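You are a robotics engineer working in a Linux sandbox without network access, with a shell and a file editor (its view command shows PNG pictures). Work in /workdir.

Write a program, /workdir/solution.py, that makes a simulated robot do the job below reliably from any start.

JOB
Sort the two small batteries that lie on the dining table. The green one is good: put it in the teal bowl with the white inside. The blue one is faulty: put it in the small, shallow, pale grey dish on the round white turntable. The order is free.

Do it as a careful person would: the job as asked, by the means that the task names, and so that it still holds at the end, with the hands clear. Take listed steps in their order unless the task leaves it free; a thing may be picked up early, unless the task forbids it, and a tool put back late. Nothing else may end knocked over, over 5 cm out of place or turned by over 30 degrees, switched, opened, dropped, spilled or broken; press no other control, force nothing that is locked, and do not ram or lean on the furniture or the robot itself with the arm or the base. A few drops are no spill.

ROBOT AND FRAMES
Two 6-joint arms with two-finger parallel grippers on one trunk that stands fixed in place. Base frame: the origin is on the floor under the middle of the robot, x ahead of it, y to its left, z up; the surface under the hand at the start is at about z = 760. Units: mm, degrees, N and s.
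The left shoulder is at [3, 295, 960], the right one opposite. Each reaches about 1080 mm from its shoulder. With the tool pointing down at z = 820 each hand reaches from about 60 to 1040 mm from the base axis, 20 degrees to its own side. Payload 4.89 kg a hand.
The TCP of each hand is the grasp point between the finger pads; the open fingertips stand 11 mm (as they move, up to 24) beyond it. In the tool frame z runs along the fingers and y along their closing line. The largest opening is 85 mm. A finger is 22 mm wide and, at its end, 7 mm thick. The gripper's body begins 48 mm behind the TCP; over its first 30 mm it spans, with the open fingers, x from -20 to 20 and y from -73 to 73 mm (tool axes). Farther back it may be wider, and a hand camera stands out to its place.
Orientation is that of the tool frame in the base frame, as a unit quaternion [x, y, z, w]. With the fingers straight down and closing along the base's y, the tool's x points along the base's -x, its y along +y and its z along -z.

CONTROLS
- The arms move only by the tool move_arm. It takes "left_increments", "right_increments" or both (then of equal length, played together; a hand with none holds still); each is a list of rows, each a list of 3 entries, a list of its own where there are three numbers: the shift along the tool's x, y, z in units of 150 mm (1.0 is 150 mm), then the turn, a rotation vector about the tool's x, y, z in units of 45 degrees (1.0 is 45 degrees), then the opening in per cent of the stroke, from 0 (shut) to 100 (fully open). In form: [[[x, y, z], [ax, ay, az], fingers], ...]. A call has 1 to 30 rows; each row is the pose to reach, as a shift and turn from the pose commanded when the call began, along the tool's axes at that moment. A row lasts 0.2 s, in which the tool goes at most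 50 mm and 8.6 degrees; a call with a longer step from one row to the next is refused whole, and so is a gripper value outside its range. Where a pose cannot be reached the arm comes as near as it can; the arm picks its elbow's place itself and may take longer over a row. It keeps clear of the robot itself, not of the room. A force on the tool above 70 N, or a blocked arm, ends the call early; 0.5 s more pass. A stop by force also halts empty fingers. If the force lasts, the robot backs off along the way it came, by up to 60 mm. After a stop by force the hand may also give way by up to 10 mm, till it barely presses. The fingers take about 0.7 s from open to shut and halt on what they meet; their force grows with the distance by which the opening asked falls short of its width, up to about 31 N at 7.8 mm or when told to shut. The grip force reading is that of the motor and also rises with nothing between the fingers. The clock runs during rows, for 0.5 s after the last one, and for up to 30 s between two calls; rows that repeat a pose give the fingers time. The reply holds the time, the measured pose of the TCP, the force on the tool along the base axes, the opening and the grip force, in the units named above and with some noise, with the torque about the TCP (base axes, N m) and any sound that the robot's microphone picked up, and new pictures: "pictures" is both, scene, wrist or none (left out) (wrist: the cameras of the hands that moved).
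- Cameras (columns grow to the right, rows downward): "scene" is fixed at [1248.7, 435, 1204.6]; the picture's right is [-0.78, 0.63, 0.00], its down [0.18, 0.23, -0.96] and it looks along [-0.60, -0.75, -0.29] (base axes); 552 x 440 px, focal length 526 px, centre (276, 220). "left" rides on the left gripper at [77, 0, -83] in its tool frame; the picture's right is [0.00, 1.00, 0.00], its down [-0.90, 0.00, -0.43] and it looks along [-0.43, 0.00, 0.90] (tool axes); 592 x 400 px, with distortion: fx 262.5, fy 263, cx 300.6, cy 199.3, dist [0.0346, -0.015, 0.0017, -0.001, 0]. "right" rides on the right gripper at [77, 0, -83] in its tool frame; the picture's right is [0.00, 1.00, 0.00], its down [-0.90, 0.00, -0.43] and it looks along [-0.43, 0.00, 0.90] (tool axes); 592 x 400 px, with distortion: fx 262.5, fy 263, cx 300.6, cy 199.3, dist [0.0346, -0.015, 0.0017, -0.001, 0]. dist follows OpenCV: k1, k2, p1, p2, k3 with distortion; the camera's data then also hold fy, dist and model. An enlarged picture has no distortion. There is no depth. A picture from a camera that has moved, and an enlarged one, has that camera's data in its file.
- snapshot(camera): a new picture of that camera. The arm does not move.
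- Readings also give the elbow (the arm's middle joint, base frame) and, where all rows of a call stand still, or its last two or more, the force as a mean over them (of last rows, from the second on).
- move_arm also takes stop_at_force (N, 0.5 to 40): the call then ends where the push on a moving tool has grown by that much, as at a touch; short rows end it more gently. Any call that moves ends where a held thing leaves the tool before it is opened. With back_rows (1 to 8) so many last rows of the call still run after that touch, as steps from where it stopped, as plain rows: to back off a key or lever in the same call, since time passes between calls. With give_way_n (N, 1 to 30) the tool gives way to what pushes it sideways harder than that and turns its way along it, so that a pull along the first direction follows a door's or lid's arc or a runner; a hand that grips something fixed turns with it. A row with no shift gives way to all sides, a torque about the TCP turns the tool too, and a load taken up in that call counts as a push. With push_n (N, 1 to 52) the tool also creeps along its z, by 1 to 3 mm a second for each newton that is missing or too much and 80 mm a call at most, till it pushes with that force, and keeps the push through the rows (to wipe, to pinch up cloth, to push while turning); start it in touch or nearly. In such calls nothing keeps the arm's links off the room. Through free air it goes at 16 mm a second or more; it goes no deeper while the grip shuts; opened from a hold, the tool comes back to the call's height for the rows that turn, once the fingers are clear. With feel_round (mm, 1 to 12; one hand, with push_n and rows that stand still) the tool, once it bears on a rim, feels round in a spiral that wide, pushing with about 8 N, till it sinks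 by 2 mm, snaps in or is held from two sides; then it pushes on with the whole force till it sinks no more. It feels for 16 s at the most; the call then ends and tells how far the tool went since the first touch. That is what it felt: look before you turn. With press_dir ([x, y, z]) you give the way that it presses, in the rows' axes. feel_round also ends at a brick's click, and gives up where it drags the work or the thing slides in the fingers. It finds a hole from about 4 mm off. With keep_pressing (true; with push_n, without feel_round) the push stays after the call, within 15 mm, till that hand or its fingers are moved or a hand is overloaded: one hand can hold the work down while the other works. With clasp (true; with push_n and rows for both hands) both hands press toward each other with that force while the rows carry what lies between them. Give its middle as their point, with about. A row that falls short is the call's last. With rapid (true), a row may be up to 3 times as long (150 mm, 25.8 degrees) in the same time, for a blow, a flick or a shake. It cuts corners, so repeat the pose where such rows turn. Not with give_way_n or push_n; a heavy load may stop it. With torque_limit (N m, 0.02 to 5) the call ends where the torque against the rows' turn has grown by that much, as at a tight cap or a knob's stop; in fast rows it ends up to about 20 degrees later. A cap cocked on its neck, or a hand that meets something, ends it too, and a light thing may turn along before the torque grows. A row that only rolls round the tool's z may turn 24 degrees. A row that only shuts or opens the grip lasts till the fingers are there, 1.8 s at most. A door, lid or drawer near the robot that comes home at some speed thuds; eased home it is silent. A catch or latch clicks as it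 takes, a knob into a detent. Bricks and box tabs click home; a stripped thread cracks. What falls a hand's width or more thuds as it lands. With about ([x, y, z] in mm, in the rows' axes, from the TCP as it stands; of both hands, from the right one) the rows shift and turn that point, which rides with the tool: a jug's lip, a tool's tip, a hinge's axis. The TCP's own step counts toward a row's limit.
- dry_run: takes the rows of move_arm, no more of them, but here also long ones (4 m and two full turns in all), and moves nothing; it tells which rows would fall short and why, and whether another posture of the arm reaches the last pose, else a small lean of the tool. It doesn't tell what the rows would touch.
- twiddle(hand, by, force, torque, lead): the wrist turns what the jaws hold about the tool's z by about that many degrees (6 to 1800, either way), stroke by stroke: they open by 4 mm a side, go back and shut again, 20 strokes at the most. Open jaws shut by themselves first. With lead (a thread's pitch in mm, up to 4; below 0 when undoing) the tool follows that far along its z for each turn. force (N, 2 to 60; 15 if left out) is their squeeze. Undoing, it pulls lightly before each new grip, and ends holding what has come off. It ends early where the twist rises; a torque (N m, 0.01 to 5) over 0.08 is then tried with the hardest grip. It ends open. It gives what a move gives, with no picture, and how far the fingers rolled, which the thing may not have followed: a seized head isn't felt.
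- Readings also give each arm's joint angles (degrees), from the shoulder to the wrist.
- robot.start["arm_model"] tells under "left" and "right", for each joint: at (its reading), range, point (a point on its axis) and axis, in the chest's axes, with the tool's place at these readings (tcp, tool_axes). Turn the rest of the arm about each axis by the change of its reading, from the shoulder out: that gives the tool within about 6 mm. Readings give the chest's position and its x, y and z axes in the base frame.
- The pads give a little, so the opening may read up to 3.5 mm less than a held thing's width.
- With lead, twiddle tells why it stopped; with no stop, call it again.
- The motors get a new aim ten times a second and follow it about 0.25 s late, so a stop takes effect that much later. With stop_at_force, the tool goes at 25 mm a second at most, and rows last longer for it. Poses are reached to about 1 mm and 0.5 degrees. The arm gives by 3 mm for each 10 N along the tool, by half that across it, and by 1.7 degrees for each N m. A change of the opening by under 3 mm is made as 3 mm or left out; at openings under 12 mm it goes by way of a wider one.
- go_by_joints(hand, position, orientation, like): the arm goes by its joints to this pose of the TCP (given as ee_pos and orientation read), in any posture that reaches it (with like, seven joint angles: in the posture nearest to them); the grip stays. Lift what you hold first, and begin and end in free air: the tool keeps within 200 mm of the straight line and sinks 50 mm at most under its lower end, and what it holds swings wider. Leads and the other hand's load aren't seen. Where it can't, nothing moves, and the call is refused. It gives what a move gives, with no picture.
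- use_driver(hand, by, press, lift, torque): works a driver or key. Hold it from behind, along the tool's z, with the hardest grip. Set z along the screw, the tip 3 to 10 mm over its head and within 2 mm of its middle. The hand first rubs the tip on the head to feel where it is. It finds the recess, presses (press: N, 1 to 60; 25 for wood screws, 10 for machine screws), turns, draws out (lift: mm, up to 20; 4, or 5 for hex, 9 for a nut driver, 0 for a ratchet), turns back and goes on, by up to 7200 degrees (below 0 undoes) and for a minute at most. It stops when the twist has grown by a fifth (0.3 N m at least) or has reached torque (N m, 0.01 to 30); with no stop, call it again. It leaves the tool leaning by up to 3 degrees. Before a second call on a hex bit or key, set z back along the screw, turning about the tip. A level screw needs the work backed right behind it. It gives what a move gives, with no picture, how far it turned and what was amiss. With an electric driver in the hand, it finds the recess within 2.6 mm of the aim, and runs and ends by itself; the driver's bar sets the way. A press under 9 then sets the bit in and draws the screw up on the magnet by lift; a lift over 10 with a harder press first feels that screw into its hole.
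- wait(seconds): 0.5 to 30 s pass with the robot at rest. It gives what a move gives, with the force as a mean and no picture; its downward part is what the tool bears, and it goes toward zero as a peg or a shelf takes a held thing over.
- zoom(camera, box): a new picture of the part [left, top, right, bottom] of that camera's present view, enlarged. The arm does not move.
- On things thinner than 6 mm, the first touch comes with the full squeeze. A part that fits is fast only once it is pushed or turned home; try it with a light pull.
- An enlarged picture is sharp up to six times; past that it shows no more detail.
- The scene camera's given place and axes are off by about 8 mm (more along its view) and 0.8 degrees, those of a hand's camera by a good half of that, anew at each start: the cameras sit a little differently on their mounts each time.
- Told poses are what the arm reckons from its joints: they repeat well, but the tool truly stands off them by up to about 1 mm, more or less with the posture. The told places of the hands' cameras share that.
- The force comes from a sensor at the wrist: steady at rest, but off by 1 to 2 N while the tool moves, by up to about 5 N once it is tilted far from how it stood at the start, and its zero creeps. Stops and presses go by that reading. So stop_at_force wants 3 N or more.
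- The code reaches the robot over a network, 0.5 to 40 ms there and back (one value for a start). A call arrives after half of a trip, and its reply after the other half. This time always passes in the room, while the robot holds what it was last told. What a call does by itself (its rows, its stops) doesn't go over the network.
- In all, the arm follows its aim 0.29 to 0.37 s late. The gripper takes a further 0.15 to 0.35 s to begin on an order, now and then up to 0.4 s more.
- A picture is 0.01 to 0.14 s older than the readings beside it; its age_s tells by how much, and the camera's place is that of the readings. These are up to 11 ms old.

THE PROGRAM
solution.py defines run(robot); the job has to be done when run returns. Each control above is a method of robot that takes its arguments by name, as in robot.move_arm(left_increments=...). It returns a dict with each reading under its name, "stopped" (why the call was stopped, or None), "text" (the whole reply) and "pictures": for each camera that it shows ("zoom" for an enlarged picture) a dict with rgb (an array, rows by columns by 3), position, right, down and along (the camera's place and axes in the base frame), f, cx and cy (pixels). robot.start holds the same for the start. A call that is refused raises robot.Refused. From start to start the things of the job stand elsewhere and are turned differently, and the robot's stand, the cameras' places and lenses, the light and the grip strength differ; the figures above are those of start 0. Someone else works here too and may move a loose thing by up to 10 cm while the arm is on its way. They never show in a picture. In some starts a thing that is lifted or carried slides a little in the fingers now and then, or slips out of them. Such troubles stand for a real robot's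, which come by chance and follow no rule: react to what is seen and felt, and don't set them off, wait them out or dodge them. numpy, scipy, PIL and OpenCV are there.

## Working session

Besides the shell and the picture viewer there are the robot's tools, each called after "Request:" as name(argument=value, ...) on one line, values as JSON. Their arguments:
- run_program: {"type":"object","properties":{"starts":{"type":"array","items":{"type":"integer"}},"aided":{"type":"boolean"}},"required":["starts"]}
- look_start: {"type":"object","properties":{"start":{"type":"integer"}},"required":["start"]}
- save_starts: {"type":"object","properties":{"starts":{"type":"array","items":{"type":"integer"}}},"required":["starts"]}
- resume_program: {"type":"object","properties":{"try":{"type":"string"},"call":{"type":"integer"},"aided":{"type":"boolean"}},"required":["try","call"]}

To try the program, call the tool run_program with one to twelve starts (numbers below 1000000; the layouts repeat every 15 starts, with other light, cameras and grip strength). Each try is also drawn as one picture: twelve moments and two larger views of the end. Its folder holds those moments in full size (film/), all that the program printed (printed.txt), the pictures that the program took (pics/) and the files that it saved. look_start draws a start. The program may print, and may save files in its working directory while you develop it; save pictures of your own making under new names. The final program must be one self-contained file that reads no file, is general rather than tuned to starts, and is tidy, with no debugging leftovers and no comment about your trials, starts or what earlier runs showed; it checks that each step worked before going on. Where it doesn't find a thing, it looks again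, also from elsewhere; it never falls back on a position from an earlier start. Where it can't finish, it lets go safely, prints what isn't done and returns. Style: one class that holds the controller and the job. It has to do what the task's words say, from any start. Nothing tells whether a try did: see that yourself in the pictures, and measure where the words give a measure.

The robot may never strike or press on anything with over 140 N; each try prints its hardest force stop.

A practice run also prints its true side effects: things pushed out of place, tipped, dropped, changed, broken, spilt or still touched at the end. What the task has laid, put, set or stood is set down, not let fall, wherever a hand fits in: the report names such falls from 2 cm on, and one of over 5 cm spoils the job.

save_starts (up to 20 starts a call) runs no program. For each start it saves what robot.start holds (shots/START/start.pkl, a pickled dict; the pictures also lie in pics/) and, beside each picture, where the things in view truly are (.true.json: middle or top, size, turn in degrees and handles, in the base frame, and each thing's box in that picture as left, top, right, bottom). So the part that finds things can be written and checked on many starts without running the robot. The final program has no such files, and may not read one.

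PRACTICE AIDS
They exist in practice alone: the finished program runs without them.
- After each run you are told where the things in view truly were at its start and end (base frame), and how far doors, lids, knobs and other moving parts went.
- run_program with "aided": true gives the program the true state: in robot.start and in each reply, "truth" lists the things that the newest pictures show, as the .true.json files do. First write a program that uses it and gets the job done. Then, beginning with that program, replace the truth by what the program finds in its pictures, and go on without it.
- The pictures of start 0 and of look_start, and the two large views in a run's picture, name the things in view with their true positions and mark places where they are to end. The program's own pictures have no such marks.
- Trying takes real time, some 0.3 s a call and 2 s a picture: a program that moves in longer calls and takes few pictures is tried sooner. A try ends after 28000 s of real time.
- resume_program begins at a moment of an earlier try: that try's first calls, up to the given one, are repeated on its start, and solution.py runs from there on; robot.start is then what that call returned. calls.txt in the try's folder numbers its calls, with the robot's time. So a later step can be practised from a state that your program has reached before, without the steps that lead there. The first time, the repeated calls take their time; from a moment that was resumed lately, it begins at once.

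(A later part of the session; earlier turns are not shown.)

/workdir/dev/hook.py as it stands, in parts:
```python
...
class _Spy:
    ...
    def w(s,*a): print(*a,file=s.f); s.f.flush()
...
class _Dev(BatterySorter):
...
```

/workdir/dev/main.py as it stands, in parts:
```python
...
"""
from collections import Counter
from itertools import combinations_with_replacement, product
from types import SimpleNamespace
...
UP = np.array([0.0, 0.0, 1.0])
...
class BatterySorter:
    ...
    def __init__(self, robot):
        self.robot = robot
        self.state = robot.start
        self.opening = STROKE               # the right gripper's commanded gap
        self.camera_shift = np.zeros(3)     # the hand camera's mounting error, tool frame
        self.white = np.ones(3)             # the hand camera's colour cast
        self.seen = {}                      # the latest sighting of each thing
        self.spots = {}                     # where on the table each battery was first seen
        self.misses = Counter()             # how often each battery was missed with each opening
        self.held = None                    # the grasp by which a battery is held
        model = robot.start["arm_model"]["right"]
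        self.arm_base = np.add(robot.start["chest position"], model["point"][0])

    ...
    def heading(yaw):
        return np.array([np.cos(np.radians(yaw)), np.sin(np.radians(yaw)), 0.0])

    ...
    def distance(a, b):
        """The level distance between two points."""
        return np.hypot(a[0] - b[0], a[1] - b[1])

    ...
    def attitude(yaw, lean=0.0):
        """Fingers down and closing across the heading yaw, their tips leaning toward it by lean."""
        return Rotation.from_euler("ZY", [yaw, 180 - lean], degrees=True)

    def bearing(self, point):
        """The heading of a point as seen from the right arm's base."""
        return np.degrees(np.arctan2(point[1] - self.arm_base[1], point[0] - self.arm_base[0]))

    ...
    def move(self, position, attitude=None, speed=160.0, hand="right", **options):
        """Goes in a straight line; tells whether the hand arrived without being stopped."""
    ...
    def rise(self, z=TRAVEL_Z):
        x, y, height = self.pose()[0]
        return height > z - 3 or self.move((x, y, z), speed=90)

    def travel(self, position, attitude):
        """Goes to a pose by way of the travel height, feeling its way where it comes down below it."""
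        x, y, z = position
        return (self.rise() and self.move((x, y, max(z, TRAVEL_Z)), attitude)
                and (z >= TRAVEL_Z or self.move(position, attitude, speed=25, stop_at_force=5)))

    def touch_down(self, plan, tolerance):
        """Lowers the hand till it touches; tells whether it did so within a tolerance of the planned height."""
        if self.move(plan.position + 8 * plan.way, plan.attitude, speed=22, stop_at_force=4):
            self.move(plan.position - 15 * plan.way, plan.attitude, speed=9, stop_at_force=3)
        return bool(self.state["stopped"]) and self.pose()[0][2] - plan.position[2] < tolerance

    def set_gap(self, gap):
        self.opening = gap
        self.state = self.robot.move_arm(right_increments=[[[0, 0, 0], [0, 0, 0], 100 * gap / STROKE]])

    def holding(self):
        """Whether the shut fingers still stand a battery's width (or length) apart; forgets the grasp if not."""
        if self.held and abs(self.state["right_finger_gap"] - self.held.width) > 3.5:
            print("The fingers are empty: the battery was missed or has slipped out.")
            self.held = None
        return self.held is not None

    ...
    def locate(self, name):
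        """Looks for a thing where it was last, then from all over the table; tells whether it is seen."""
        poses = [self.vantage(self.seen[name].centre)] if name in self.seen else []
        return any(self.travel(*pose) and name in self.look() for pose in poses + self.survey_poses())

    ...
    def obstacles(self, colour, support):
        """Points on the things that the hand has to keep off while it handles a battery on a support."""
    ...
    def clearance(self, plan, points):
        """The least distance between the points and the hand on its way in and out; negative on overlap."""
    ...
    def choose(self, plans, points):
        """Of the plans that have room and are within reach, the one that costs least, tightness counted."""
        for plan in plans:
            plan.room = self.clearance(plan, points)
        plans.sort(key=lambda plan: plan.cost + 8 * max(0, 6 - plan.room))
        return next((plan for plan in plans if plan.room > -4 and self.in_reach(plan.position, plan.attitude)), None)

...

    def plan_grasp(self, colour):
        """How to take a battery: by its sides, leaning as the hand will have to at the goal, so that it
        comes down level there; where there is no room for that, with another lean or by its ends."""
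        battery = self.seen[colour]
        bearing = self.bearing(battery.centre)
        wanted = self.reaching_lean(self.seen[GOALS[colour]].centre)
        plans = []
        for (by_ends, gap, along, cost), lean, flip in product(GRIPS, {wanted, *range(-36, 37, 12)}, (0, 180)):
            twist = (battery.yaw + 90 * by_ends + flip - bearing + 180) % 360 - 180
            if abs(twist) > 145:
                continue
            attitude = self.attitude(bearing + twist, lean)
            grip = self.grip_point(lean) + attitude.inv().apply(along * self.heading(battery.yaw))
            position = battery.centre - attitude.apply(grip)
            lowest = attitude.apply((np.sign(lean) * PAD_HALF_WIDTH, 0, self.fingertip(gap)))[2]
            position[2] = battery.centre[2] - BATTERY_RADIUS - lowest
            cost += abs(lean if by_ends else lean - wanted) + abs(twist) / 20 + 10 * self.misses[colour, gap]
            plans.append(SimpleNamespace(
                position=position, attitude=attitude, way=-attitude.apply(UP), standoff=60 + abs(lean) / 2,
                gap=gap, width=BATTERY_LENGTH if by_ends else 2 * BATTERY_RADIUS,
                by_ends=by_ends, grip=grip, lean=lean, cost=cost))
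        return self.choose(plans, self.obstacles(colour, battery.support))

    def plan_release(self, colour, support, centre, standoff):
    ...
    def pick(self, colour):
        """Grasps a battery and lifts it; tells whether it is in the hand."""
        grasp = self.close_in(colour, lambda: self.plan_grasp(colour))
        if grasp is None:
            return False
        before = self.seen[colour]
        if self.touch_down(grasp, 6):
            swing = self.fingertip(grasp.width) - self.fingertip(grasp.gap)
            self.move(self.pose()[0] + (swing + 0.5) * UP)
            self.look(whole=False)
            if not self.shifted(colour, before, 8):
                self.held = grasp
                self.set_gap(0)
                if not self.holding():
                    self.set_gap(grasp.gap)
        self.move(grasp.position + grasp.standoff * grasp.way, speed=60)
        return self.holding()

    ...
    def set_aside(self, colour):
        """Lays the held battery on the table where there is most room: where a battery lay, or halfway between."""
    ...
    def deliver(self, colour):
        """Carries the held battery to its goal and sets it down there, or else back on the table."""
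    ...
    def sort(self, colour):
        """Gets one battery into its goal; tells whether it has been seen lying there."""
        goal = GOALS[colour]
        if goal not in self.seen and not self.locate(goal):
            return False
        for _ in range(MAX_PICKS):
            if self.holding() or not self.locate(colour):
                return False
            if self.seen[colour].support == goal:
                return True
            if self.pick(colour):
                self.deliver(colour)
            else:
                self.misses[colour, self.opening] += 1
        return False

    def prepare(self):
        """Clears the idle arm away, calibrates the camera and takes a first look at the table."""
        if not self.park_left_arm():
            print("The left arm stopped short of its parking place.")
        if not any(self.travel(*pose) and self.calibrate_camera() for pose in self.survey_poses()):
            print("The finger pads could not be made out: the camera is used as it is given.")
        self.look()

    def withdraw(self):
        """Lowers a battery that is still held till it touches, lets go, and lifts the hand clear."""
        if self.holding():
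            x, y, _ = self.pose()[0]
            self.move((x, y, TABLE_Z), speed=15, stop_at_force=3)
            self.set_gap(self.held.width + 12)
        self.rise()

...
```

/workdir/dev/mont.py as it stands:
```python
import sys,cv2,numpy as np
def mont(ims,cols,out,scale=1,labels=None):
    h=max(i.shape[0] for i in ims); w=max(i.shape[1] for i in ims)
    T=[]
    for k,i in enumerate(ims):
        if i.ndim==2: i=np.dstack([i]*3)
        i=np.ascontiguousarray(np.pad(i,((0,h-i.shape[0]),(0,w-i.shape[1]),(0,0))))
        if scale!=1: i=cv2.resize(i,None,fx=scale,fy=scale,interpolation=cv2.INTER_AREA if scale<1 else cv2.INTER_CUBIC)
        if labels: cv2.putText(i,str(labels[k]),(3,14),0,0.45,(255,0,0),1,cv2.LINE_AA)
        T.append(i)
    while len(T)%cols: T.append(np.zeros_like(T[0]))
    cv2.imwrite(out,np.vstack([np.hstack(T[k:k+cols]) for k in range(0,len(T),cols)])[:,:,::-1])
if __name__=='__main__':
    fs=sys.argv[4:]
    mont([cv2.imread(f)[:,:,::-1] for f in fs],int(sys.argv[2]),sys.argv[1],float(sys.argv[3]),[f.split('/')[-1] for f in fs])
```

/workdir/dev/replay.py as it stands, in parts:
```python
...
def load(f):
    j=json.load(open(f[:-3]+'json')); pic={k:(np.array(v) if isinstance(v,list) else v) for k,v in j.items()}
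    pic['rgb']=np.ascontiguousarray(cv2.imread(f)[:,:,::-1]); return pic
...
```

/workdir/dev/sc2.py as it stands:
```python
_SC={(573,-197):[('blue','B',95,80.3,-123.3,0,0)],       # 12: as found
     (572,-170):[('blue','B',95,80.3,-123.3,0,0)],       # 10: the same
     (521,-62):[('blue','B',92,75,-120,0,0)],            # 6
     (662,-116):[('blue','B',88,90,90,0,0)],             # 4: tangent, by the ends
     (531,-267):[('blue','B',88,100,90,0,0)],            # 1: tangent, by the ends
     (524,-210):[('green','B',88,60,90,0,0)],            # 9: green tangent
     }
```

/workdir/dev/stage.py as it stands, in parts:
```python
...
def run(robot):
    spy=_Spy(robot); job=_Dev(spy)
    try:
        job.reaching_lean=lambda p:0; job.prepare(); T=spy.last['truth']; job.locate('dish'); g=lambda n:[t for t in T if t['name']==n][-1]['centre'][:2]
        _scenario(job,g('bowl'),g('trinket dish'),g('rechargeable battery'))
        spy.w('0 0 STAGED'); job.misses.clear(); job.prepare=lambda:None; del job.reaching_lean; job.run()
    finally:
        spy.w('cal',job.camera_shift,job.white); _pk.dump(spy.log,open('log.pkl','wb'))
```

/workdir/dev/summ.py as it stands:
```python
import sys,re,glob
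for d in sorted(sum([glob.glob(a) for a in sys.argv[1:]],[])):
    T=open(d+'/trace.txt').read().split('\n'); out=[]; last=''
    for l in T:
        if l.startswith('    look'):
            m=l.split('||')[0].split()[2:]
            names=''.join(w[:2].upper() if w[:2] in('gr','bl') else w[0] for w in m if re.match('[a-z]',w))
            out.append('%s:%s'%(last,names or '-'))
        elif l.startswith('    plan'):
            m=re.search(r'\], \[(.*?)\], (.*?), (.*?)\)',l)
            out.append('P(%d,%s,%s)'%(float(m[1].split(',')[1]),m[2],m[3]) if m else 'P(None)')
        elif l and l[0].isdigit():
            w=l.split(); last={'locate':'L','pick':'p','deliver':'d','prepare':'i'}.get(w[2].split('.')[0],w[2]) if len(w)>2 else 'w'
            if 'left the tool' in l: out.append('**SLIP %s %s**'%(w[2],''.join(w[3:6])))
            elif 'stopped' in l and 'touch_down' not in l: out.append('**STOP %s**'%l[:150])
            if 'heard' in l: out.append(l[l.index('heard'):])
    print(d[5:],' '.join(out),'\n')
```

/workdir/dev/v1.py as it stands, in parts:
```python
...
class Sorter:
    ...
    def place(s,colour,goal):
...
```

```bash
cd /workdir && cp dev/main.py solution.py && python dev/summ.py 'runs/016*' | sed 's/.*STAGED//' ; for d in runs/016*; do echo $d $(sed -n '/STAGED/,$p' $d/trace.txt | grep -c set_down.touch_down); done
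```

```text
016_start301 i:BLbdGRt L:d _scenario._stage.locate.travel:BLbGR P(0,38,43.0) _scenario._stage.pick.close_in.travel:BLGR P(0,38,100.0) _scenario._stage.pick.close_in.travel:BL _scenario._stage.pick:BL **SLIP _scenario._stage.pick [480.4,-211.4,840.0]** _scenario._stage.locate.travel:BLb P(0,38,100.0) _scenario._stage.pick.close_in.travel:BL _scenario._stage.pick:BL **SLIP _scenario._stage.travel [563.3,-281.5,900.0]** heard: thud _scenario._stage.locate.travel:BLb P(0,38,9.7) _scenario._stage.pick.close_in.travel:- _scenario._stage.locate.travel:BLb P(0,38,10.3) _scenario._stage.pick.close_in.travel:- L:BLb P(8,38,15.7) p:BL p:BL **SLIP pick [516.0,-302.2,847.0]** L:BLb P(12,38,7.0) p:BLb p:BL P(12,25.6,8.3) d:d d:d L:BLd L:dGR P(0,38,100.0) p:GR p:GR P(0,25.6,4.7) d:b P(0,25.6,4.8) d:b d:b L:bGR L:BLd L:bGR 

016_start304 i:BLbGRt L:BLbGR L:BLbdGR _scenario._stage.locate.travel:BLbGR P(0,38,43.3) _scenario._stage.pick.close_in.travel:- _scenario._stage.locate.travel:BLbGR P(0,38,41.4) _scenario._stage.pick.close_in.travel:BL _scenario._stage.pick:BL L:GR L:BLbGR P(0,68,9.2) p:b L:BLbGR P(0,68,8.9) p:b L:BLbGR P(0,68,9.0) p:b L:BLbGR P(0,68,8.8) p:b L:BLbGR P(0,68,8.7) p:b L:BLbGR P(0,68,9.1) p:b L:BLbGR P(0,68,8.9) p:b L:BLbGR P(0,68,8.7) p:b L:BLbGR P(0,68,9.0) p:b L:BLbGR P(0,68,8.9) p:b L:dGR P(0,38,100.0) p:GR p:GR P(0,25.6,4.7) d:b d:b L:BLbGR L:BLbGR P(0,68,8.7) p:bGR L:BLbGR P(0,68,8.7) p:bGR L:BLbGR P(0,68,8.9) p:bGR L:BLbGR P(0,68,8.9) p:bGR L:BLbGR P(0,68,8.8) p:bGR L:BLbGR P(0,68,8.9) p:bGR L:BLbGR P(0,68,8.8) p:bGR L:BLbGR P(0,68,8.5) p:bGR L:BLbGR P(0,68,8.6) p:bGR L:BLbGR P(0,68,9.0) p:bGR L:BLbGR 

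016_start306 i:BLbt L:BLb L:bdGR _scenario._stage.locate.travel:BLb P(0,38,100.0) _scenario._stage.pick.close_in.travel:BL _scenario._stage.pick:BL _scenario._stage.locate.travel:BLb P(0,38,62.7) _scenario._stage.pick.close_in.travel:BL _scenario._stage.pick:BL L:BLb P(24,38,5.3) p:BLbGR p:BL **SLIP pick [636.3,-151.2,851.1]** L:BLb P(24,38,52.1) p:BLGR p:BLGR P(24,25.6,6.2) d:d d:d L:BLd L:BLdGR P(0,38,100.0) p:GR p:GR P(0,25.6,4.7) d:b d:b L:bGR L:BLd L:bGR 

016_start309 i:BLbGRt L:BLbGR L:bGR L:d _scenario._stage.locate.travel:dGR P(0,38,100.0) _scenario._stage.pick.close_in.travel:GR _scenario._stage.pick:GR L:BLbGR P(12,38,17.1) p:BLb p:BL **SLIP pick [511.2,-212.7,843.5]** L:BLbGR P(12,38,25.2) p:BLb p:BL **SLIP pick [500.5,-212.6,848.7]** L:BLbGR P(12,38,34.8) p:BL p:BLGR P(12,25.6,8.2) d:d d:d L:BLd L:bGR P(-12,68,7.8) p:bGR p:b P(0,61.0,100.0) L:dGR P(0,38,100.0) p:GR p:GR P(0,25.6,4.8) d:b d:b L:bGR L:BLd L:bGR 

016_start310 i:BLbGRt L:BLbGR L:bGR L:d _scenario._stage.locate.travel:BLbGR P(0,38,20.8) _scenario._stage.pick.close_in.travel:BL _scenario._stage.pick:BL **SLIP _scenario._stage.pick [571.2,-169.8,842.7]** _scenario._stage.locate.travel:BLb P(0,38,14.6) _scenario._stage.pick.close_in.travel:BL _scenario._stage.pick:BL L:BLb P(36,38,5.6) p:BLbGR p:BL P(28,25.6,8.6) d:d d:d L:BLd L:BLGR P(0,38,100.0) p:GR p:GR P(0,25.6,4.7) d:b d:b L:bGR L:BLd L:bGR 

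016_start312 i:BLbdGRt L:d _scenario._stage.locate.travel:BLbGR P(0,38,24.8) _scenario._stage.pick.close_in.travel:BL _scenario._stage.pick:BL L:BLb P(36,38,5.6) p:BLbGR p:- P(28,25.6,8.6) d:d d:d L:BLd L:BLdGR P(0,38,100.0) p:GR p:GR P(0,25.6,4.7) d:b d:b L:bGR L:BLd L:bGR 

016_start327 i:BLbGRt L:BLbdGR _scenario._stage.locate.travel:BLbGR P(0,38,22.9) _scenario._stage.pick.close_in.travel:BL _scenario._stage.pick:BL L:BLb P(36,38,9.6) p:BLbGR p:- P(24,25.6,6.9) d:d P(24,25.6,6.9) d:d d:d L:BLd L:BLdGR P(0,38,100.0) p:GR p:GR P(0,25.6,4.8) d:b P(0,25.6,4.7) d:b d:b L:bGR L:BLd L:bGR 

runs/016_start301 4
runs/016_start304 2
runs/016_start306 4
runs/016_start309 6
runs/016_start310 4
runs/016_start312 4
runs/016_start327 4
```

```bash
cd /workdir && python - <<'EOF'
import pickle,re,sys,glob
sys.path.insert(0,'dev')
from mont import mont
ims=[];lab=[]
for d in sorted(glob.glob('runs/0*')):
    try: T=open(d+'/trace.txt').read().split('\n')
    except: continue
    if d[5:8]<'008' or d[5:8]=='009': continue
    L=None; n=0
    for i,l in enumerate(T):
        if l.startswith('    look') and 'pick.close_in' in T[i-1] and 'blue' not in l and 'green[' not in l.split('||')[0] or l.startswith('    look') and 'pick.close_in' in T[i-1] and d.endswith('304') and 'blue' not in l:
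            n+=1
            if n>2 and not (d.endswith('304') and n==13): continue
            L=L or pickle.load(open(d+'/log.pkl','rb'))
            k=int(l.split()[1]); ims.append(L[k]['pic']['rgb']); lab.append(d[5:]+' %d'%k); print(d,k,T[i-1][:90],l.split('||')[1][:110],'| before:',[t for t in T[:i] if t.startswith('    look')][-1].split('||')[1][:110])
mont(ims[:12],3,'miss.png',0.7,lab)
EOF
```

```text
runs/010_start168 9 36 58.6 _scenario._stage.pick.close_in.travel [506.2, -72.5, 842.8] gap 0.0 F [-0.1, -0.5,  TRUE re[742, -105, 767]/-45/0 bo[601, -318, 791]/-45/0 re[506, -70, 767]/-60/180 tr[998, -256, 810]/-115/0 | before:  TRUE re[742, -105, 767]/-45/0 bo[601, -318, 791]/-45/0 re[506, -70, 767]/-60/180 tr[998, -256, 810]/-115/0
runs/010_start168 11 43 70.8 _scenario._stage.pick.close_in.travel [507.1, -72.0, 842.6] gap 0.0 F [0.1, -0.3,   TRUE re[742, -105, 767]/-45/0 bo[601, -318, 791]/-45/0 re[506, -70, 767]/-60/180 tr[998, -256, 810]/-115/0 | before:  TRUE re[742, -105, 767]/-45/0 bo[601, -318, 791]/-45/0 re[506, -70, 767]/-60/180 tr[998, -256, 810]/-115/0
runs/016_start301 11 46 77.5 _scenario._stage.pick.close_in.travel [524.8, -305.3, 843.1] gap 0.0 F [0.2, -0.9,  TRUE re[742, -176, 767]/-45/0 bo[601, -389, 791]/-45/0 re[527, -303, 767]/167/72 tr[998, -327, 810]/-115/0 | before:  TRUE re[742, -176, 767]/-45/0 bo[601, -389, 791]/-45/0 re[527, -303, 767]/167/72 tr[998, -327, 810]/-115/0
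runs/016_start301 13 53 87.3 _scenario._stage.pick.close_in.travel [524.1, -305.3, 842.7] gap 0.0 F [-0.1, -0.2  TRUE re[742, -176, 767]/-45/0 bo[601, -389, 791]/-45/0 re[527, -303, 767]/167/72 tr[998, -327, 810]/-115/0 | before:  TRUE re[742, -176, 767]/-45/0 bo[601, -389, 791]/-45/0 re[527, -303, 767]/167/72 tr[998, -327, 810]/-115/0
runs/016_start304 5 14 17.9 _scenario._stage.pick.close_in.travel [662.5, -116.3, 842.7] gap 38.1 F [-0.3, 0.1  TRUE re[777, -70, 767]/-45/0 bo[637, -283, 791]/-45/0 re[759, -141, 767]/-145/0 tr[1033, -221, 810]/-115/0 | before:  TRUE re[777, -70, 767]/-45/0 bo[637, -283, 791]/-45/0 re[662, -116, 767]/-140/0 tr[1033, -221, 810]/-115/0
runs/016_start304 11 49 65.0 pick.close_in.travel [637.2, -196.3, 837.3] gap 68.0 F [-0.4, 0.2, -0.1]     TRUE re[777, -70, 767]/-45/0 bo[637, -286, 791]/-45/0 re[636, -198, 767]/-180/72 tr[1033, -221, 810]/-115/0 | before:  TRUE re[777, -70, 767]/-45/0 bo[637, -286, 791]/-45/0 re[636, -198, 767]/-180/72 tr[1033, -221, 810]/-115/0
runs/016_start304 37 207 226.9 pick.close_in.travel [638.0, -197.2, 837.8] gap 68.3 F [-0.3, -0.3, 0.4]     TRUE re[637, -287, 771]/13/0 bo[637, -286, 791]/-45/0 re[636, -198, 767]/-180/72 tr[1033, -221, 810]/-115/0 | before:  TRUE re[637, -287, 771]/13/0 bo[637, -286, 791]/-45/0 re[636, -198, 767]/-180/72 tr[1033, -221, 810]/-115/0
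```

View /workdir/miss.png

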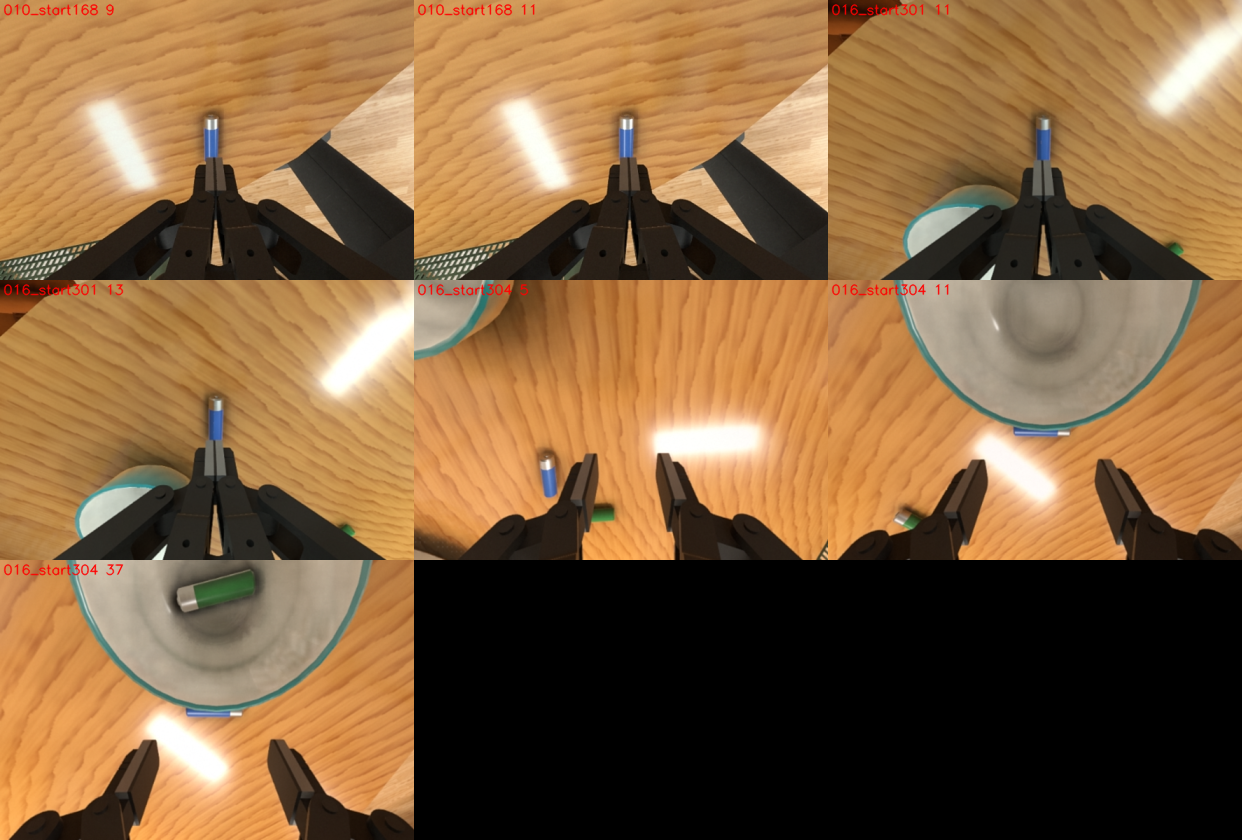

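```bash
cd /workdir && python - <<'EOF'
p='dev/main.py'
s=open(p).read()
def rep(a,b):
    global s
    assert s.count(a)==1,a
    s=s.replace(a,b)
rep("from collections import Counter\n","")
rep("        self.misses = Counter()             # how often each battery was missed with each opening\n",
    "        self.tried = []                     # the grasps begun since a battery was last gripped\n")
rep('''    def plan_grasp(self, colour):
''','''    def repeats(self, position, attitude, gap):
        """How often this opening and this attitude have already been tried in vain at this place."""
        return sum((gap == grasp.gap) + int((attitude * grasp.attitude.inv()).magnitude() < np.radians(18))
                   for grasp in self.tried if self.distance(position, grasp.position) < 30)

    def plan_grasp(self, colour):
''')
rep("""            cost += abs(lean if by_ends else lean - wanted) + abs(twist) / 20 + 10 * self.misses[colour, gap]
""","""            cost += abs(lean if by_ends else lean - wanted) + abs(twist) / 20
            cost += 10 * self.repeats(position, attitude, gap)
""")
rep("""        return self.choose(plans, self.obstacles(colour, battery.support))
""","""        grasp = self.choose(plans, self.obstacles(colour, battery.support))
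        if grasp:
            self.tried.append(grasp)
        return grasp
""")
rep("""                if not self.holding():
                    self.set_gap(grasp.gap)
""","""                if self.holding():
                    self.tried.clear()
                else:
                    self.set_gap(grasp.gap)
""")
rep("""                self.deliver(colour)
            else:
                self.misses[colour, self.opening] += 1
""","""                self.deliver(colour)
""")
open(p,'w').write(s)
EOF
awk 'length>120{print FILENAME": "FNR": "length}' dev/main.py
cat > dev/stage2.py <<'EOF'

# ======== random staging near the bowl (development only)
def _stage(job,colour,B,rng):
    for _ in range(6):
        job.holding()
        if not (job.locate(colour) and job.pick(colour)): continue
        if job.held.by_ends: job.set_aside(colour); continue
        job.locate('bowl') if 'bowl' not in job.seen else 0
        pts=job.obstacles(colour,'table'); B=job.seen['bowl'].centre[:2]
        while True:
            r,ang,yaw=rng.uniform(*_R),rng.uniform(*_ANG),rng.uniform(0,180)
            pos=np.array([*B,766.8])+r*job.heading(ang); best=None
            for fl,roll,lean in product((0,180),(0,-20,20,-35,35),(0,-15,15,-30,30)):
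                if abs((yaw+fl-job.bearing(pos)+180)%360-180)>125: continue
                att=job.attitude(yaw+fl,lean)*Rotation.from_euler('x',roll,degrees=True)
                tilt=abs(lean-job.held.lean)
                p=SimpleNamespace(position=pos-att.apply(job.held.grip)+(abs(roll)/6+20*np.sin(np.radians(tilt)))*UP,attitude=att,way=-att.apply(UP),standoff=70,gap=21,width=14)
                p.c=abs(roll)+tilt
                if job.clearance(p,pts)>3 and (best is None or p.c<best.c): best=p
            if best: break
        job.robot.w('0 0 stage r %.0f ang %.0f rel %.0f'%(r,ang,(yaw-ang+90)%180-90))
        if job.travel(best.position+70*best.way,best.attitude) and job.holding():
            job.touch_down(best,9); job.set_gap(21); job.held=None; job.move(best.position+70*best.way,speed=60); job.rise(); return
def run(robot):
    spy=_Spy(robot); job=_Dev(spy)
    rng=np.random.default_rng(int(abs(sum(robot.start['right_ee_pos'])*10)))
    try:
        job.reaching_lean=lambda p:0; job.prepare(); job.locate('dish')
        _stage(job,'blue' if rng.random()<_PBLUE else 'green',None,rng)
        spy.w('0 0 STAGED'); job.tried.clear(); job.prepare=lambda:None; del job.reaching_lean; job.run()
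    finally:
        spy.w('cal',job.camera_shift,job.white); _pk.dump(spy.log,open('log.pkl','wb'))
EOF
cat > dev/summ2.py <<'EOF'
import sys,glob,subprocess,re,numpy as np
for d in sorted(glob.glob(sys.argv[1])):
    T=open(d+'/trace.txt').read(); a,b=T.split('0 0 STAGED')
    l=[x for x in b.split('\n') if x.startswith('    look')][0].split('||')[1]
    st=re.findall('stage r .*',a)
    o=subprocess.run(['python','dev/summ.py',d],capture_output=True,text=True).stdout
    n=a.count('    look'); 
    ev=o.split()[1:]; k=0; i=0
    for i,e in enumerate(ev):
        if re.match(r'^[\w.]+:[A-Za-z-]+$',e) and not e.startswith('heard'): k+=1
        if k==n: break
    print(d[9:],st[-1:],' '.join(ev[i+1:]),'|',open(d+'/printed.txt').read().count('Not done'),'not done\n')
EOF
sed -i 's/job.misses.clear()/job.tried.clear()/' dev/stage.py
cat dev/main.py dev/hook.py dev/sc2.py dev/stage.py > solution.py && python -c "import solution"
```

```text
(no output)
```

Request:
run_program(starts=[304,301], aided=true)

```text
start 304: the program ran to its end; ended at 172 s after 122 calls; force stops 0; side effects: none; picture: runs/017_start304/film.png
truly, at the start (base frame, mm): rechargeable battery middle [777.0, -70.0, 767.0], turned -45.0 degrees; bowl middle [637.0, -283.0, 791.0], turned -45.0 degrees; rechargeable battery middle [662.0, -116.0, 767.0], turned -140.0 degrees; trinket dish middle [1033.0, -221.0, 810.0], turned -115.0 degrees
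truly, at the end (base frame, mm): rechargeable battery middle [636.0, -287.0, 771.0], turned 13.0 degrees; bowl middle [637.0, -285.0, 791.0], turned -45.0 degrees; rechargeable battery middle [1034.0, -222.0, 805.0], turned -168.0 degrees; trinket dish middle [1033.0, -221.0, 810.0], turned -115.0 degrees; glass teapot lid middle [1011.0, -445.0, 862.0], turned -45.0 degrees; pepper shaker middle [1005.0, -110.0, 821.0], turned 45.0 degrees; glass teapot middle [1010.0, -457.0, 807.0], turned 85.0 degrees
truly, parts that move: lazy susan turntable turns from 0 (shut) to 360 (open) degrees: -70 at the start, -70 to -70 on the way, -70 at the end
Done: the blue battery is in the dish.
Done: the green battery is in the bowl.

start 301: the program ran to its end; ended at 171 s after 108 calls; force stops 0; side effects: none; picture: runs/017_start301/film.png
truly, at the start (base frame, mm): rechargeable battery middle [742.0, -176.0, 767.0], turned -45.0 degrees; bowl middle [601.0, -389.0, 791.0], turned -45.0 degrees; rechargeable battery middle [531.0, -267.0, 767.0], turned 136.0 degrees; trinket dish middle [998.0, -327.0, 810.0], turned -115.0 degrees
truly, at the end (base frame, mm): rechargeable battery middle [601.0, -391.0, 771.0], turned 3.0 degrees; bowl middle [602.0, -392.0, 791.0], turned -45.0 degrees; rechargeable battery middle [998.0, -328.0, 805.0], turned 6.0 degrees; trinket dish middle [998.0, -327.0, 810.0], turned -115.0 degrees; glass teapot lid middle [976.0, -551.0, 862.0], turned -45.0 degrees; pepper shaker middle [969.0, -216.0, 821.0], turned 45.0 degrees
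truly, parts that move: lazy susan turntable turns from 0 (shut) to 360 (open) degrees: -70 at the start, -70 to -70 on the way, -70 at the end
The fingers are empty: the battery was missed or has slipped out.
Done: the blue battery is in the dish.
Done: the green battery is in the bowl.
```

```bash
cd /workdir && python dev/summ2.py 'runs/017*'; (cat dev/main.py dev/hook.py; echo '_R=(76,100); _ANG=(0,150); _PBLUE=0.6'; cat dev/stage2.py) > solution.py && python -c "import solution"
```

```text
start301 [] L:BLb P(0,68,9.0) p:BLb p:- P(0,61.0,46.8) **SLIP deliver.set_aside.travel [631.5,-222.2,900.5]** heard: thud L:BLb P(8,38,33.5) p:BLGR p:BL P(8,25.6,8.1) d:d d:d L:BLd L:dGR P(0,38,100.0) p:GR p:GR P(0,25.6,4.9) d:b d:b L:bGR L:BLd L:bGR | 0 not done

start304 [] L:BLb P(0,68,11.4) p:BLb p:- P(0,61.0,47.7) L:BLbGR P(24,38,68.3) p:BLGR p:BLGR P(24,25.6,6.2) d:d d:d L:BLd L:BLdGR P(0,38,100.0) p:GR p:GR P(0,25.6,4.7) d:b d:b L:bGR L:BLd L:bGR | 0 not done
```

Request:
run_program(starts=[330,331,332,333,334,336,337,339,340,342,343,344], aided=true)

```text
start 330: the program ran to its end; ended at 146 s after 97 calls; force stops 0; side effects: none; picture: runs/018_start330/film.png
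truly, at the start (base frame, mm): rechargeable battery middle [742.0, -105.0, 767.0], turned -45.0 degrees; bowl middle [601.0, -318.0, 791.0], turned -45.0 degrees; rechargeable battery middle [471.0, -180.0, 767.0], turned -160.0 degrees; trinket dish middle [998.0, -256.0, 810.0], turned -115.0 degrees
truly, at the end (base frame, mm): rechargeable battery middle [599.0, -320.0, 771.0], turned 11.0 degrees; bowl middle [601.0, -318.0, 791.0], turned -45.0 degrees; rechargeable battery middle [998.0, -255.0, 805.0], turned 9.0 degrees; trinket dish middle [998.0, -256.0, 810.0], turned -115.0 degrees; glass teapot lid middle [976.0, -480.0, 862.0], turned -45.0 degrees
truly, parts that move: lazy susan turntable turns from 0 (shut) to 360 (open) degrees: -70 at the start, -70 to -69.9 on the way, -69.9 at the end
Done: the blue battery is in the dish.
Done: the green battery is in the bowl.

start 331: the program ran to its end; ended at 210 s after 136 calls; force stops 0; side effects: none; picture: runs/018_start331/film.png
truly, at the start (base frame, mm): rechargeable battery middle [742.0, -176.0, 767.0], turned -45.0 degrees; bowl middle [601.0, -389.0, 791.0], turned -45.0 degrees; rechargeable battery middle [531.0, -267.0, 767.0], turned 136.0 degrees; trinket dish middle [998.0, -327.0, 810.0], turned -115.0 degrees
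truly, at the end (base frame, mm): rechargeable battery middle [601.0, -392.0, 771.0], turned 3.0 degrees; bowl middle [601.0, -391.0, 791.0], turned -48.0 degrees; rechargeable battery middle [997.0, -324.0, 805.0], turned -176.0 degrees; trinket dish middle [998.0, -327.0, 810.0], turned -115.0 degrees; glass teapot lid middle [976.0, -551.0, 862.0], turned -45.0 degrees; pepper shaker middle [969.0, -216.0, 821.0], turned 45.0 degrees
truly, parts that move: lazy susan turntable turns from 0 (shut) to 360 (open) degrees: -70 at the start, -70.1 to -70 on the way, -70.1 at the end
Done: the blue battery is in the dish.
Done: the green battery is in the bowl.

start 332: the program ran to its end; ended at 182 s after 117 calls; force stops 0; side effects: none; picture: runs/018_start332/film.png
truly, at the start (base frame, mm): rechargeable battery middle [742.0, -105.0, 767.0], turned -45.0 degrees; bowl middle [601.0, -318.0, 791.0], turned -45.0 degrees; rechargeable battery middle [628.0, -194.0, 767.0], turned 154.0 degrees; trinket dish middle [998.0, -256.0, 810.0], turned -115.0 degrees
truly, at the end (base frame, mm): rechargeable battery middle [545.0, -332.0, 771.0], turned 10.0 degrees; bowl middle [547.0, -330.0, 791.0], turned -45.0 degrees; rechargeable battery middle [998.0, -259.0, 805.0], turned 10.0 degrees; trinket dish middle [998.0, -256.0, 810.0], turned -115.0 degrees
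truly, parts that move: lazy susan turntable turns from 0 (shut) to 360 (open) degrees: -70 at the start, -70 to -70 on the way, -70 at the end
Done: the blue battery is in the dish.
Done: the green battery is in the bowl.

start 333: the program ran to its end; ended at 233 s after 148 calls; force stops 0; side effects: none; picture: runs/018_start333/film.png
truly, at the start (base frame, mm): rechargeable battery middle [742.0, -105.0, 767.0], turned -45.0 degrees; bowl middle [601.0, -318.0, 791.0], turned -45.0 degrees; rechargeable battery middle [575.0, -137.0, 767.0], turned -64.0 degrees; trinket dish middle [998.0, -256.0, 810.0], turned -115.0 degrees
truly, at the end (base frame, mm): rechargeable battery middle [600.0, -318.0, 771.0], turned 10.0 degrees; bowl middle [601.0, -318.0, 791.0], turned -45.0 degrees; rechargeable battery middle [997.0, -259.0, 805.0], turned 10.0 degrees; trinket dish middle [997.0, -256.0, 810.0], turned -115.0 degrees; glass teapot lid middle [976.0, -480.0, 862.0], turned -45.0 degrees; pepper shaker middle [969.0, -145.0, 821.0], turned 45.0 degrees
truly, parts that move: lazy susan turntable turns from 0 (shut) to 360 (open) degrees: -70 at the start, -70.1 to -70 on the way, -70.1 at the end
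The fingers are empty: the battery was missed or has slipped out.
The fingers are empty: the battery was missed or has slipped out.
Done: the blue battery is in the dish.
Done: the green battery is in the bowl.

start 334: the program ran to its end; ended at 207 s after 147 calls; force stops 0; side effects: none; picture: runs/018_start334/film.png
truly, at the start (base frame, mm): rechargeable battery middle [777.0, -70.0, 767.0], turned -45.0 degrees; bowl middle [636.0, -283.0, 791.0], turned -45.0 degrees; rechargeable battery middle [662.0, -116.0, 767.0], turned -140.0 degrees; trinket dish middle [1033.0, -221.0, 810.0], turned -115.0 degrees
truly, at the end (base frame, mm): rechargeable battery middle [634.0, -285.0, 771.0], turned 14.0 degrees; bowl middle [636.0, -283.0, 791.0], turned -45.0 degrees; rechargeable battery middle [1033.0, -226.0, 805.0], turned -169.0 degrees; trinket dish middle [1033.0, -221.0, 810.0], turned -115.0 degrees; glass teapot lid middle [1011.0, -445.0, 862.0], turned -45.0 degrees; pepper shaker middle [1005.0, -110.0, 821.0], turned 45.0 degrees
truly, parts that move: lazy susan turntable turns from 0 (shut) to 360 (open) degrees: -70 at the start, -70.2 to -70 on the way, -70.2 at the end
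Done: the blue battery is in the dish.
Done: the green battery is in the bowl.

start 336: the program ran to its end; ended at 197 s after 144 calls; force stops 0; side effects: none; picture: runs/018_start336/film.png
truly, at the start (base frame, mm): rechargeable battery middle [777.0, -70.0, 767.0], turned -45.0 degrees; bowl middle [637.0, -283.0, 791.0], turned -45.0 degrees; rechargeable battery middle [521.0, -62.0, 767.0], turned 117.0 degrees; trinket dish middle [1033.0, -221.0, 810.0], turned -115.0 degrees
truly, at the end (base frame, mm): rechargeable battery middle [636.0, -282.0, 771.0], turned 14.0 degrees; bowl middle [637.0, -283.0, 791.0], turned -45.0 degrees; rechargeable battery middle [1037.0, -220.0, 807.0], turned 12.0 degrees; trinket dish middle [1033.0, -221.0, 810.0], turned -115.0 degrees; pepper shaker middle [1004.0, -110.0, 821.0], turned 45.0 degrees
truly, parts that move: lazy susan turntable turns from 0 (shut) to 360 (open) degrees: -70 at the start, -70 to -69.8 on the way, -69.8 at the end
Done: the blue battery is in the dish.
Done: the green battery is in the bowl.

start 337: the program ran to its end; ended at 139 s after 91 calls; force stops 0; side effects: none; picture: runs/018_start337/film.png
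truly, at the start (base frame, mm): rechargeable battery middle [742.0, -105.0, 767.0], turned -45.0 degrees; bowl middle [601.0, -318.0, 791.0], turned -45.0 degrees; rechargeable battery middle [575.0, -173.0, 767.0], turned 148.0 degrees; trinket dish middle [998.0, -256.0, 810.0], turned -115.0 degrees
truly, at the end (base frame, mm): rechargeable battery middle [597.0, -318.0, 771.0], turned 11.0 degrees; bowl middle [601.0, -318.0, 791.0], turned -45.0 degrees; rechargeable battery middle [996.0, -256.0, 805.0], turned -170.0 degrees; trinket dish middle [998.0, -256.0, 810.0], turned -115.0 degrees; glass teapot lid middle [976.0, -480.0, 862.0], turned -45.0 degrees
truly, parts that move: lazy susan turntable turns from 0 (shut) to 360 (open) degrees: -70 at the start, -70 to -70 on the way, -70 at the end
Done: the blue battery is in the dish.
Done: the green battery is in the bowl.

start 339: the program ran to its end; ended at 166 s after 109 calls; force stops 0; side effects: none; picture: runs/018_start339/film.png
truly, at the start (base frame, mm): rechargeable battery middle [742.0, -105.0, 767.0], turned -45.0 degrees; bowl middle [601.0, -318.0, 791.0], turned -45.0 degrees; rechargeable battery middle [524.0, -210.0, 767.0], turned -173.0 degrees; trinket dish middle [998.0, -256.0, 810.0], turned -115.0 degrees
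truly, at the end (base frame, mm): rechargeable battery middle [601.0, -317.0, 771.0], turned 11.0 degrees; bowl middle [601.0, -318.0, 791.0], turned -45.0 degrees; rechargeable battery middle [998.0, -259.0, 805.0], turned 10.0 degrees; trinket dish middle [998.0, -257.0, 810.0], turned -115.0 degrees; glass teapot lid middle [976.0, -480.0, 862.0], turned -45.0 degrees; pepper shaker middle [969.0, -146.0, 821.0], turned 45.0 degrees; glass teapot middle [975.0, -493.0, 807.0], turned 85.0 degrees
truly, parts that move: lazy susan turntable turns from 0 (shut) to 360 (open) degrees: -70 at the start, -70 to -69.7 on the way, -69.7 at the end
Done: the blue battery is in the dish.
Done: the green battery is in the bowl.

start 340: the program ran to its end; ended at 162 s after 113 calls; force stops 0; side effects: none; picture: runs/018_start340/film.png
truly, at the start (base frame, mm): rechargeable battery middle [777.0, -70.0, 767.0], turned -45.0 degrees; bowl middle [636.0, -283.0, 791.0], turned -45.0 degrees; rechargeable battery middle [572.0, -170.0, 767.0], turned -19.0 degrees; trinket dish middle [1033.0, -221.0, 810.0], turned -115.0 degrees
truly, at the end (base frame, mm): rechargeable battery middle [717.0, -275.0, 771.0], turned 13.0 degrees; bowl middle [717.0, -274.0, 791.0], turned -46.0 degrees; rechargeable battery middle [1033.0, -223.0, 805.0], turned -169.0 degrees; trinket dish middle [1033.0, -221.0, 810.0], turned -115.0 degrees; glass teapot lid middle [1011.0, -445.0, 862.0], turned -45.0 degrees; pepper shaker middle [1005.0, -110.0, 821.0], turned 45.0 degrees; glass teapot middle [1010.0, -458.0, 807.0], turned 85.0 degrees
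truly, parts that move: lazy susan turntable turns from 0 (shut) to 360 (open) degrees: -70 at the start, -70.1 to -70 on the way, -70.1 at the end
The fingers are empty: the battery was missed or has slipped out.
Done: the blue battery is in the dish.
Done: the green battery is in the bowl.

start 342: the program ran to its end; ended at 153 s after 106 calls; force stops 0; side effects: none; picture: runs/018_start342/film.png
truly, at the start (base frame, mm): rechargeable battery middle [777.0, -70.0, 767.0], turned -45.0 degrees; bowl middle [637.0, -283.0, 791.0], turned -45.0 degrees; rechargeable battery middle [573.0, -197.0, 767.0], turned 134.0 degrees; trinket dish middle [1033.0, -221.0, 810.0], turned -115.0 degrees
truly, at the end (base frame, mm): rechargeable battery middle [636.0, -283.0, 771.0], turned 13.0 degrees; bowl middle [637.0, -283.0, 791.0], turned -45.0 degrees; rechargeable battery middle [1035.0, -222.0, 805.0], turned 10.0 degrees; trinket dish middle [1033.0, -221.0, 810.0], turned -115.0 degrees; glass teapot lid middle [1011.0, -445.0, 862.0], turned -45.0 degrees; pepper shaker middle [1004.0, -110.0, 821.0], turned 45.0 degrees
truly, parts that move: lazy susan turntable turns from 0 (shut) to 360 (open) degrees: -70 at the start, -70 to -69.9 on the way, -69.9 at the end
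Done: the blue battery is in the dish.
Done: the green battery is in the bowl.

start 343: the program ran to its end; ended at 157 s after 104 calls; force stops 0; side effects: none; picture: runs/018_start343/film.png
truly, at the start (base frame, mm): rechargeable battery middle [742.0, -106.0, 767.0], turned -45.0 degrees; bowl middle [601.0, -318.0, 791.0], turned -45.0 degrees; rechargeable battery middle [526.0, -199.0, 767.0], turned 153.0 degrees; trinket dish middle [998.0, -256.0, 810.0], turned -115.0 degrees
truly, at the end (base frame, mm): rechargeable battery middle [602.0, -319.0, 771.0], turned 11.0 degrees; bowl middle [601.0, -318.0, 791.0], turned -45.0 degrees; rechargeable battery middle [998.0, -257.0, 805.0], turned -171.0 degrees; trinket dish middle [997.0, -256.0, 810.0], turned -115.0 degrees; glass teapot lid middle [976.0, -481.0, 862.0], turned -45.0 degrees; pepper shaker middle [969.0, -145.0, 821.0], turned 45.0 degrees
truly, parts that move: lazy susan turntable turns from 0 (shut) to 360 (open) degrees: -70 at the start, -70.2 to -70 on the way, -70.2 at the end
Done: the blue battery is in the dish.
Done: the green battery is in the bowl.

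start 344: the program ran to its end; ended at 277 s after 198 calls; force stops 0; side effects: none; picture: runs/018_start344/film.png
truly, at the start (base frame, mm): rechargeable battery middle [742.0, -106.0, 767.0], turned -45.0 degrees; bowl middle [601.0, -318.0, 791.0], turned -45.0 degrees; rechargeable battery middle [541.0, -182.0, 767.0], turned -65.0 degrees; trinket dish middle [998.0, -256.0, 810.0], turned -115.0 degrees; glass teapot lid middle [976.0, -481.0, 862.0], turned -45.0 degrees; glass teapot middle [975.0, -493.0, 807.0], turned 85.0 degrees
truly, at the end (base frame, mm): rechargeable battery middle [599.0, -319.0, 771.0], turned 10.0 degrees; bowl middle [601.0, -318.0, 791.0], turned -45.0 degrees; rechargeable battery middle [997.0, -256.0, 805.0], turned 10.0 degrees; trinket dish middle [998.0, -256.0, 810.0], turned -115.0 degrees; glass teapot lid middle [976.0, -481.0, 862.0], turned -45.0 degrees; pepper shaker middle [969.0, -146.0, 821.0], turned 45.0 degrees; glass teapot middle [975.0, -493.0, 807.0], turned 85.0 degrees
truly, parts that move: lazy susan turntable turns from 0 (shut) to 360 (open) degrees: -70 at the start, -70.1 to -70 on the way, -70 at the end
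The fingers are empty: the battery was missed or has slipped out.
The fingers are empty: the battery was missed or has slipped out.
The fingers are empty: the battery was missed or has slipped out.
The fingers are empty: the battery was missed or has slipped out.
Done: the blue battery is in the dish.
Done: the green battery is in the bowl.
```

```bash
cd /workdir && cp dev/main.py solution.py; python dev/summ2.py 'runs/018*'
```

```text
start330 ['stage r 92 ang 44 rel 51'] L:BLb P(24,38,6.6) p:BLb p:BL P(12,25.6,5.1) d:d d:d L:BLd L:BLGR P(0,38,100.0) p:GR p:GR P(0,25.6,4.8) d:b d:b L:bGR L:BLd L:bGR | 0 not done

start331 ['stage r 89 ang 9 rel -67'] L:b L:b L:BLbGR P(-36,68,2.2) p:BLb p:b P(0,61.0,35.5) L:BLbGR P(8,38,27.0) p:BLGR p:BLGR P(8,25.6,8.1) d:d d:d L:BLd L:BLdGR P(0,38,100.0) p:GR p:GR P(0,25.6,4.9) d:b d:b L:bGR L:BLd L:bGR | 0 not done

start332 ['stage r 94 ang 45 rel -81'] L:BLb P(0,68,11.5) p:BLb p:b P(0,61.0,41.9) L:BLbGR P(12,38,25.6) p:BLbGR p:BLGR P(12,25.6,8.2) d:d d:d L:BLd L:BLdGR P(0,38,100.0) p:GR p:GR P(0,25.6,4.8) d:b d:b L:bGR L:BLd L:bGR | 0 not done

start333 ['stage r 84 ang 102 rel 69'] L:BLbd P(-36,68,6.3) p:BLb p:BLb P(0,61.0,48.4) L:BLbGR P(12,38,19.8) p:BL p:BL P(12,25.6,8.2) d:d d:d L:BLd L:BLdGR P(0,38,100.0) p:GR p:GR **SLIP pick [741.1,-106.6,833.6]** L:BLdGR P(0,38,100.0) p:GR p:GR P(0,25.6,4.8) **SLIP deliver.close_in.travel.rise [736.4,-111.9,898.7]** L:BLdGR P(0,38,100.0) p:GR p:GR P(0,25.6,4.8) d:b d:b L:bGR L:BLd L:bGR | 0 not done

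start334 ['stage r 78 ang 73 rel 62'] L:BLbGR P(24,38,13.9) p:BLGR p:BL L:BLbGR P(12,38,19.8) p:BLb p:BL P(24,25.6,9.6) d:d d:d L:BLd L:b L:BLbGR P(-24,68,8.3) p:bGR p:b P(0,61.0,100.0) L:dGR P(0,38,100.0) p:GR p:GR P(0,25.6,4.8) d:b d:b L:bGR L:BLd L:bGR | 0 not done

start336 ['stage r 92 ang 56 rel -58'] L:BLb P(-12,68,10.5) p:BLb p:BLb P(0,61.0,100.0) L:BLb P(20,38,100.0) p:BL p:BLGR P(20,25.6,7.4) d:d P(24,25.6,7.3) d:d d:d L:BLd L:dGR P(0,38,100.0) p:GR p:GR P(0,25.6,4.9) d:b d:b L:bGR L:BLd L:bGR | 0 not done

start337 ['stage r 98 ang 18 rel 15'] L:BLbGR P(12,38,39.9) p:BL p:BLGR P(12,25.6,8.2) d:d d:d L:BLd L:BLbGR P(0,38,9.2) p:bGR p:- P(0,25.6,4.8) d:b d:b L:bGR L:BLd L:bGR | 0 not done

start339 ['stage r 77 ang 18 rel -38'] L:b L:BLbGR P(36,38,13.4) p:BLGR p:BL P(24,25.6,6.9) d:d d:- d:d P(24,25.6,6.9) d:d d:- L:BLd L:BLdGR P(0,38,100.0) p:GR p:GR P(0,25.6,4.8) d:b d:b L:bGR L:BLd L:bGR | 0 not done

start340 ['stage r 90 ang 74 rel 52'] L:BLbGR P(24,38,8.1) p:BLb p:BL **SLIP pick [631.8,-160.3,851.4]** L:BLbGR P(20,38,67.8) p:BLbGR p:BL P(20,25.6,7.4) d:d d:d L:BLd L:BLbdGR P(0,38,81.1) p:GR p:GR P(0,25.6,4.7) d:b d:b L:BLbGR L:BLd L:BLbGR | 0 not done

start342 ['stage r 87 ang 79 rel 41'] L:BLb P(36,38,7.3) p:BLb P(36,38,9.9) p:BLb p:BL P(28,25.6,8.6) d:d d:d L:BLd L:dGR P(0,38,100.0) p:GR p:GR P(0,25.6,4.8) d:b d:b L:bGR L:BLd L:bGR | 0 not done

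start343 ['stage r 84 ang 58 rel -16'] L:BLbGR P(12,38,49.8) p:BLbGR p:BLGR P(12,25.6,8.2) d:d d:d L:BLd L:bGR P(-12,38,8.5) p:bGR p:b P(0,25.6,5.1) d:b d:b L:bGR L:BLd L:bGR | 0 not done

start344 ['stage r 93 ang 121 rel -41'] L:BLb P(24,38,7.6) p:BLb p:BL **SLIP pick [557.1,-204.8,851.0]** L:BLb P(12,38,20.1) p:BLb p:BL **SLIP pick [562.7,-203.3,848.5]** L:BLb P(12,38,19.8) p:BLbGR P(12,38,46.3) p:BLb P(12,28,47.4) p:BLb p:BL **SLIP pick [555.0,-188.8,850.3]** L:BLb P(12,38,19.9) p:BLb P(12,38,52.3) p:BLb P(12,28,51.9) p:BLb p:BL P(12,25.6,8.2) d:d d:d L:BLd L:BLdGR P(0,38,100.0) p:GR p:GR P(0,25.6,4.9) d:b d:b L:bGR L:BLd L:bGR | 0 not done
```

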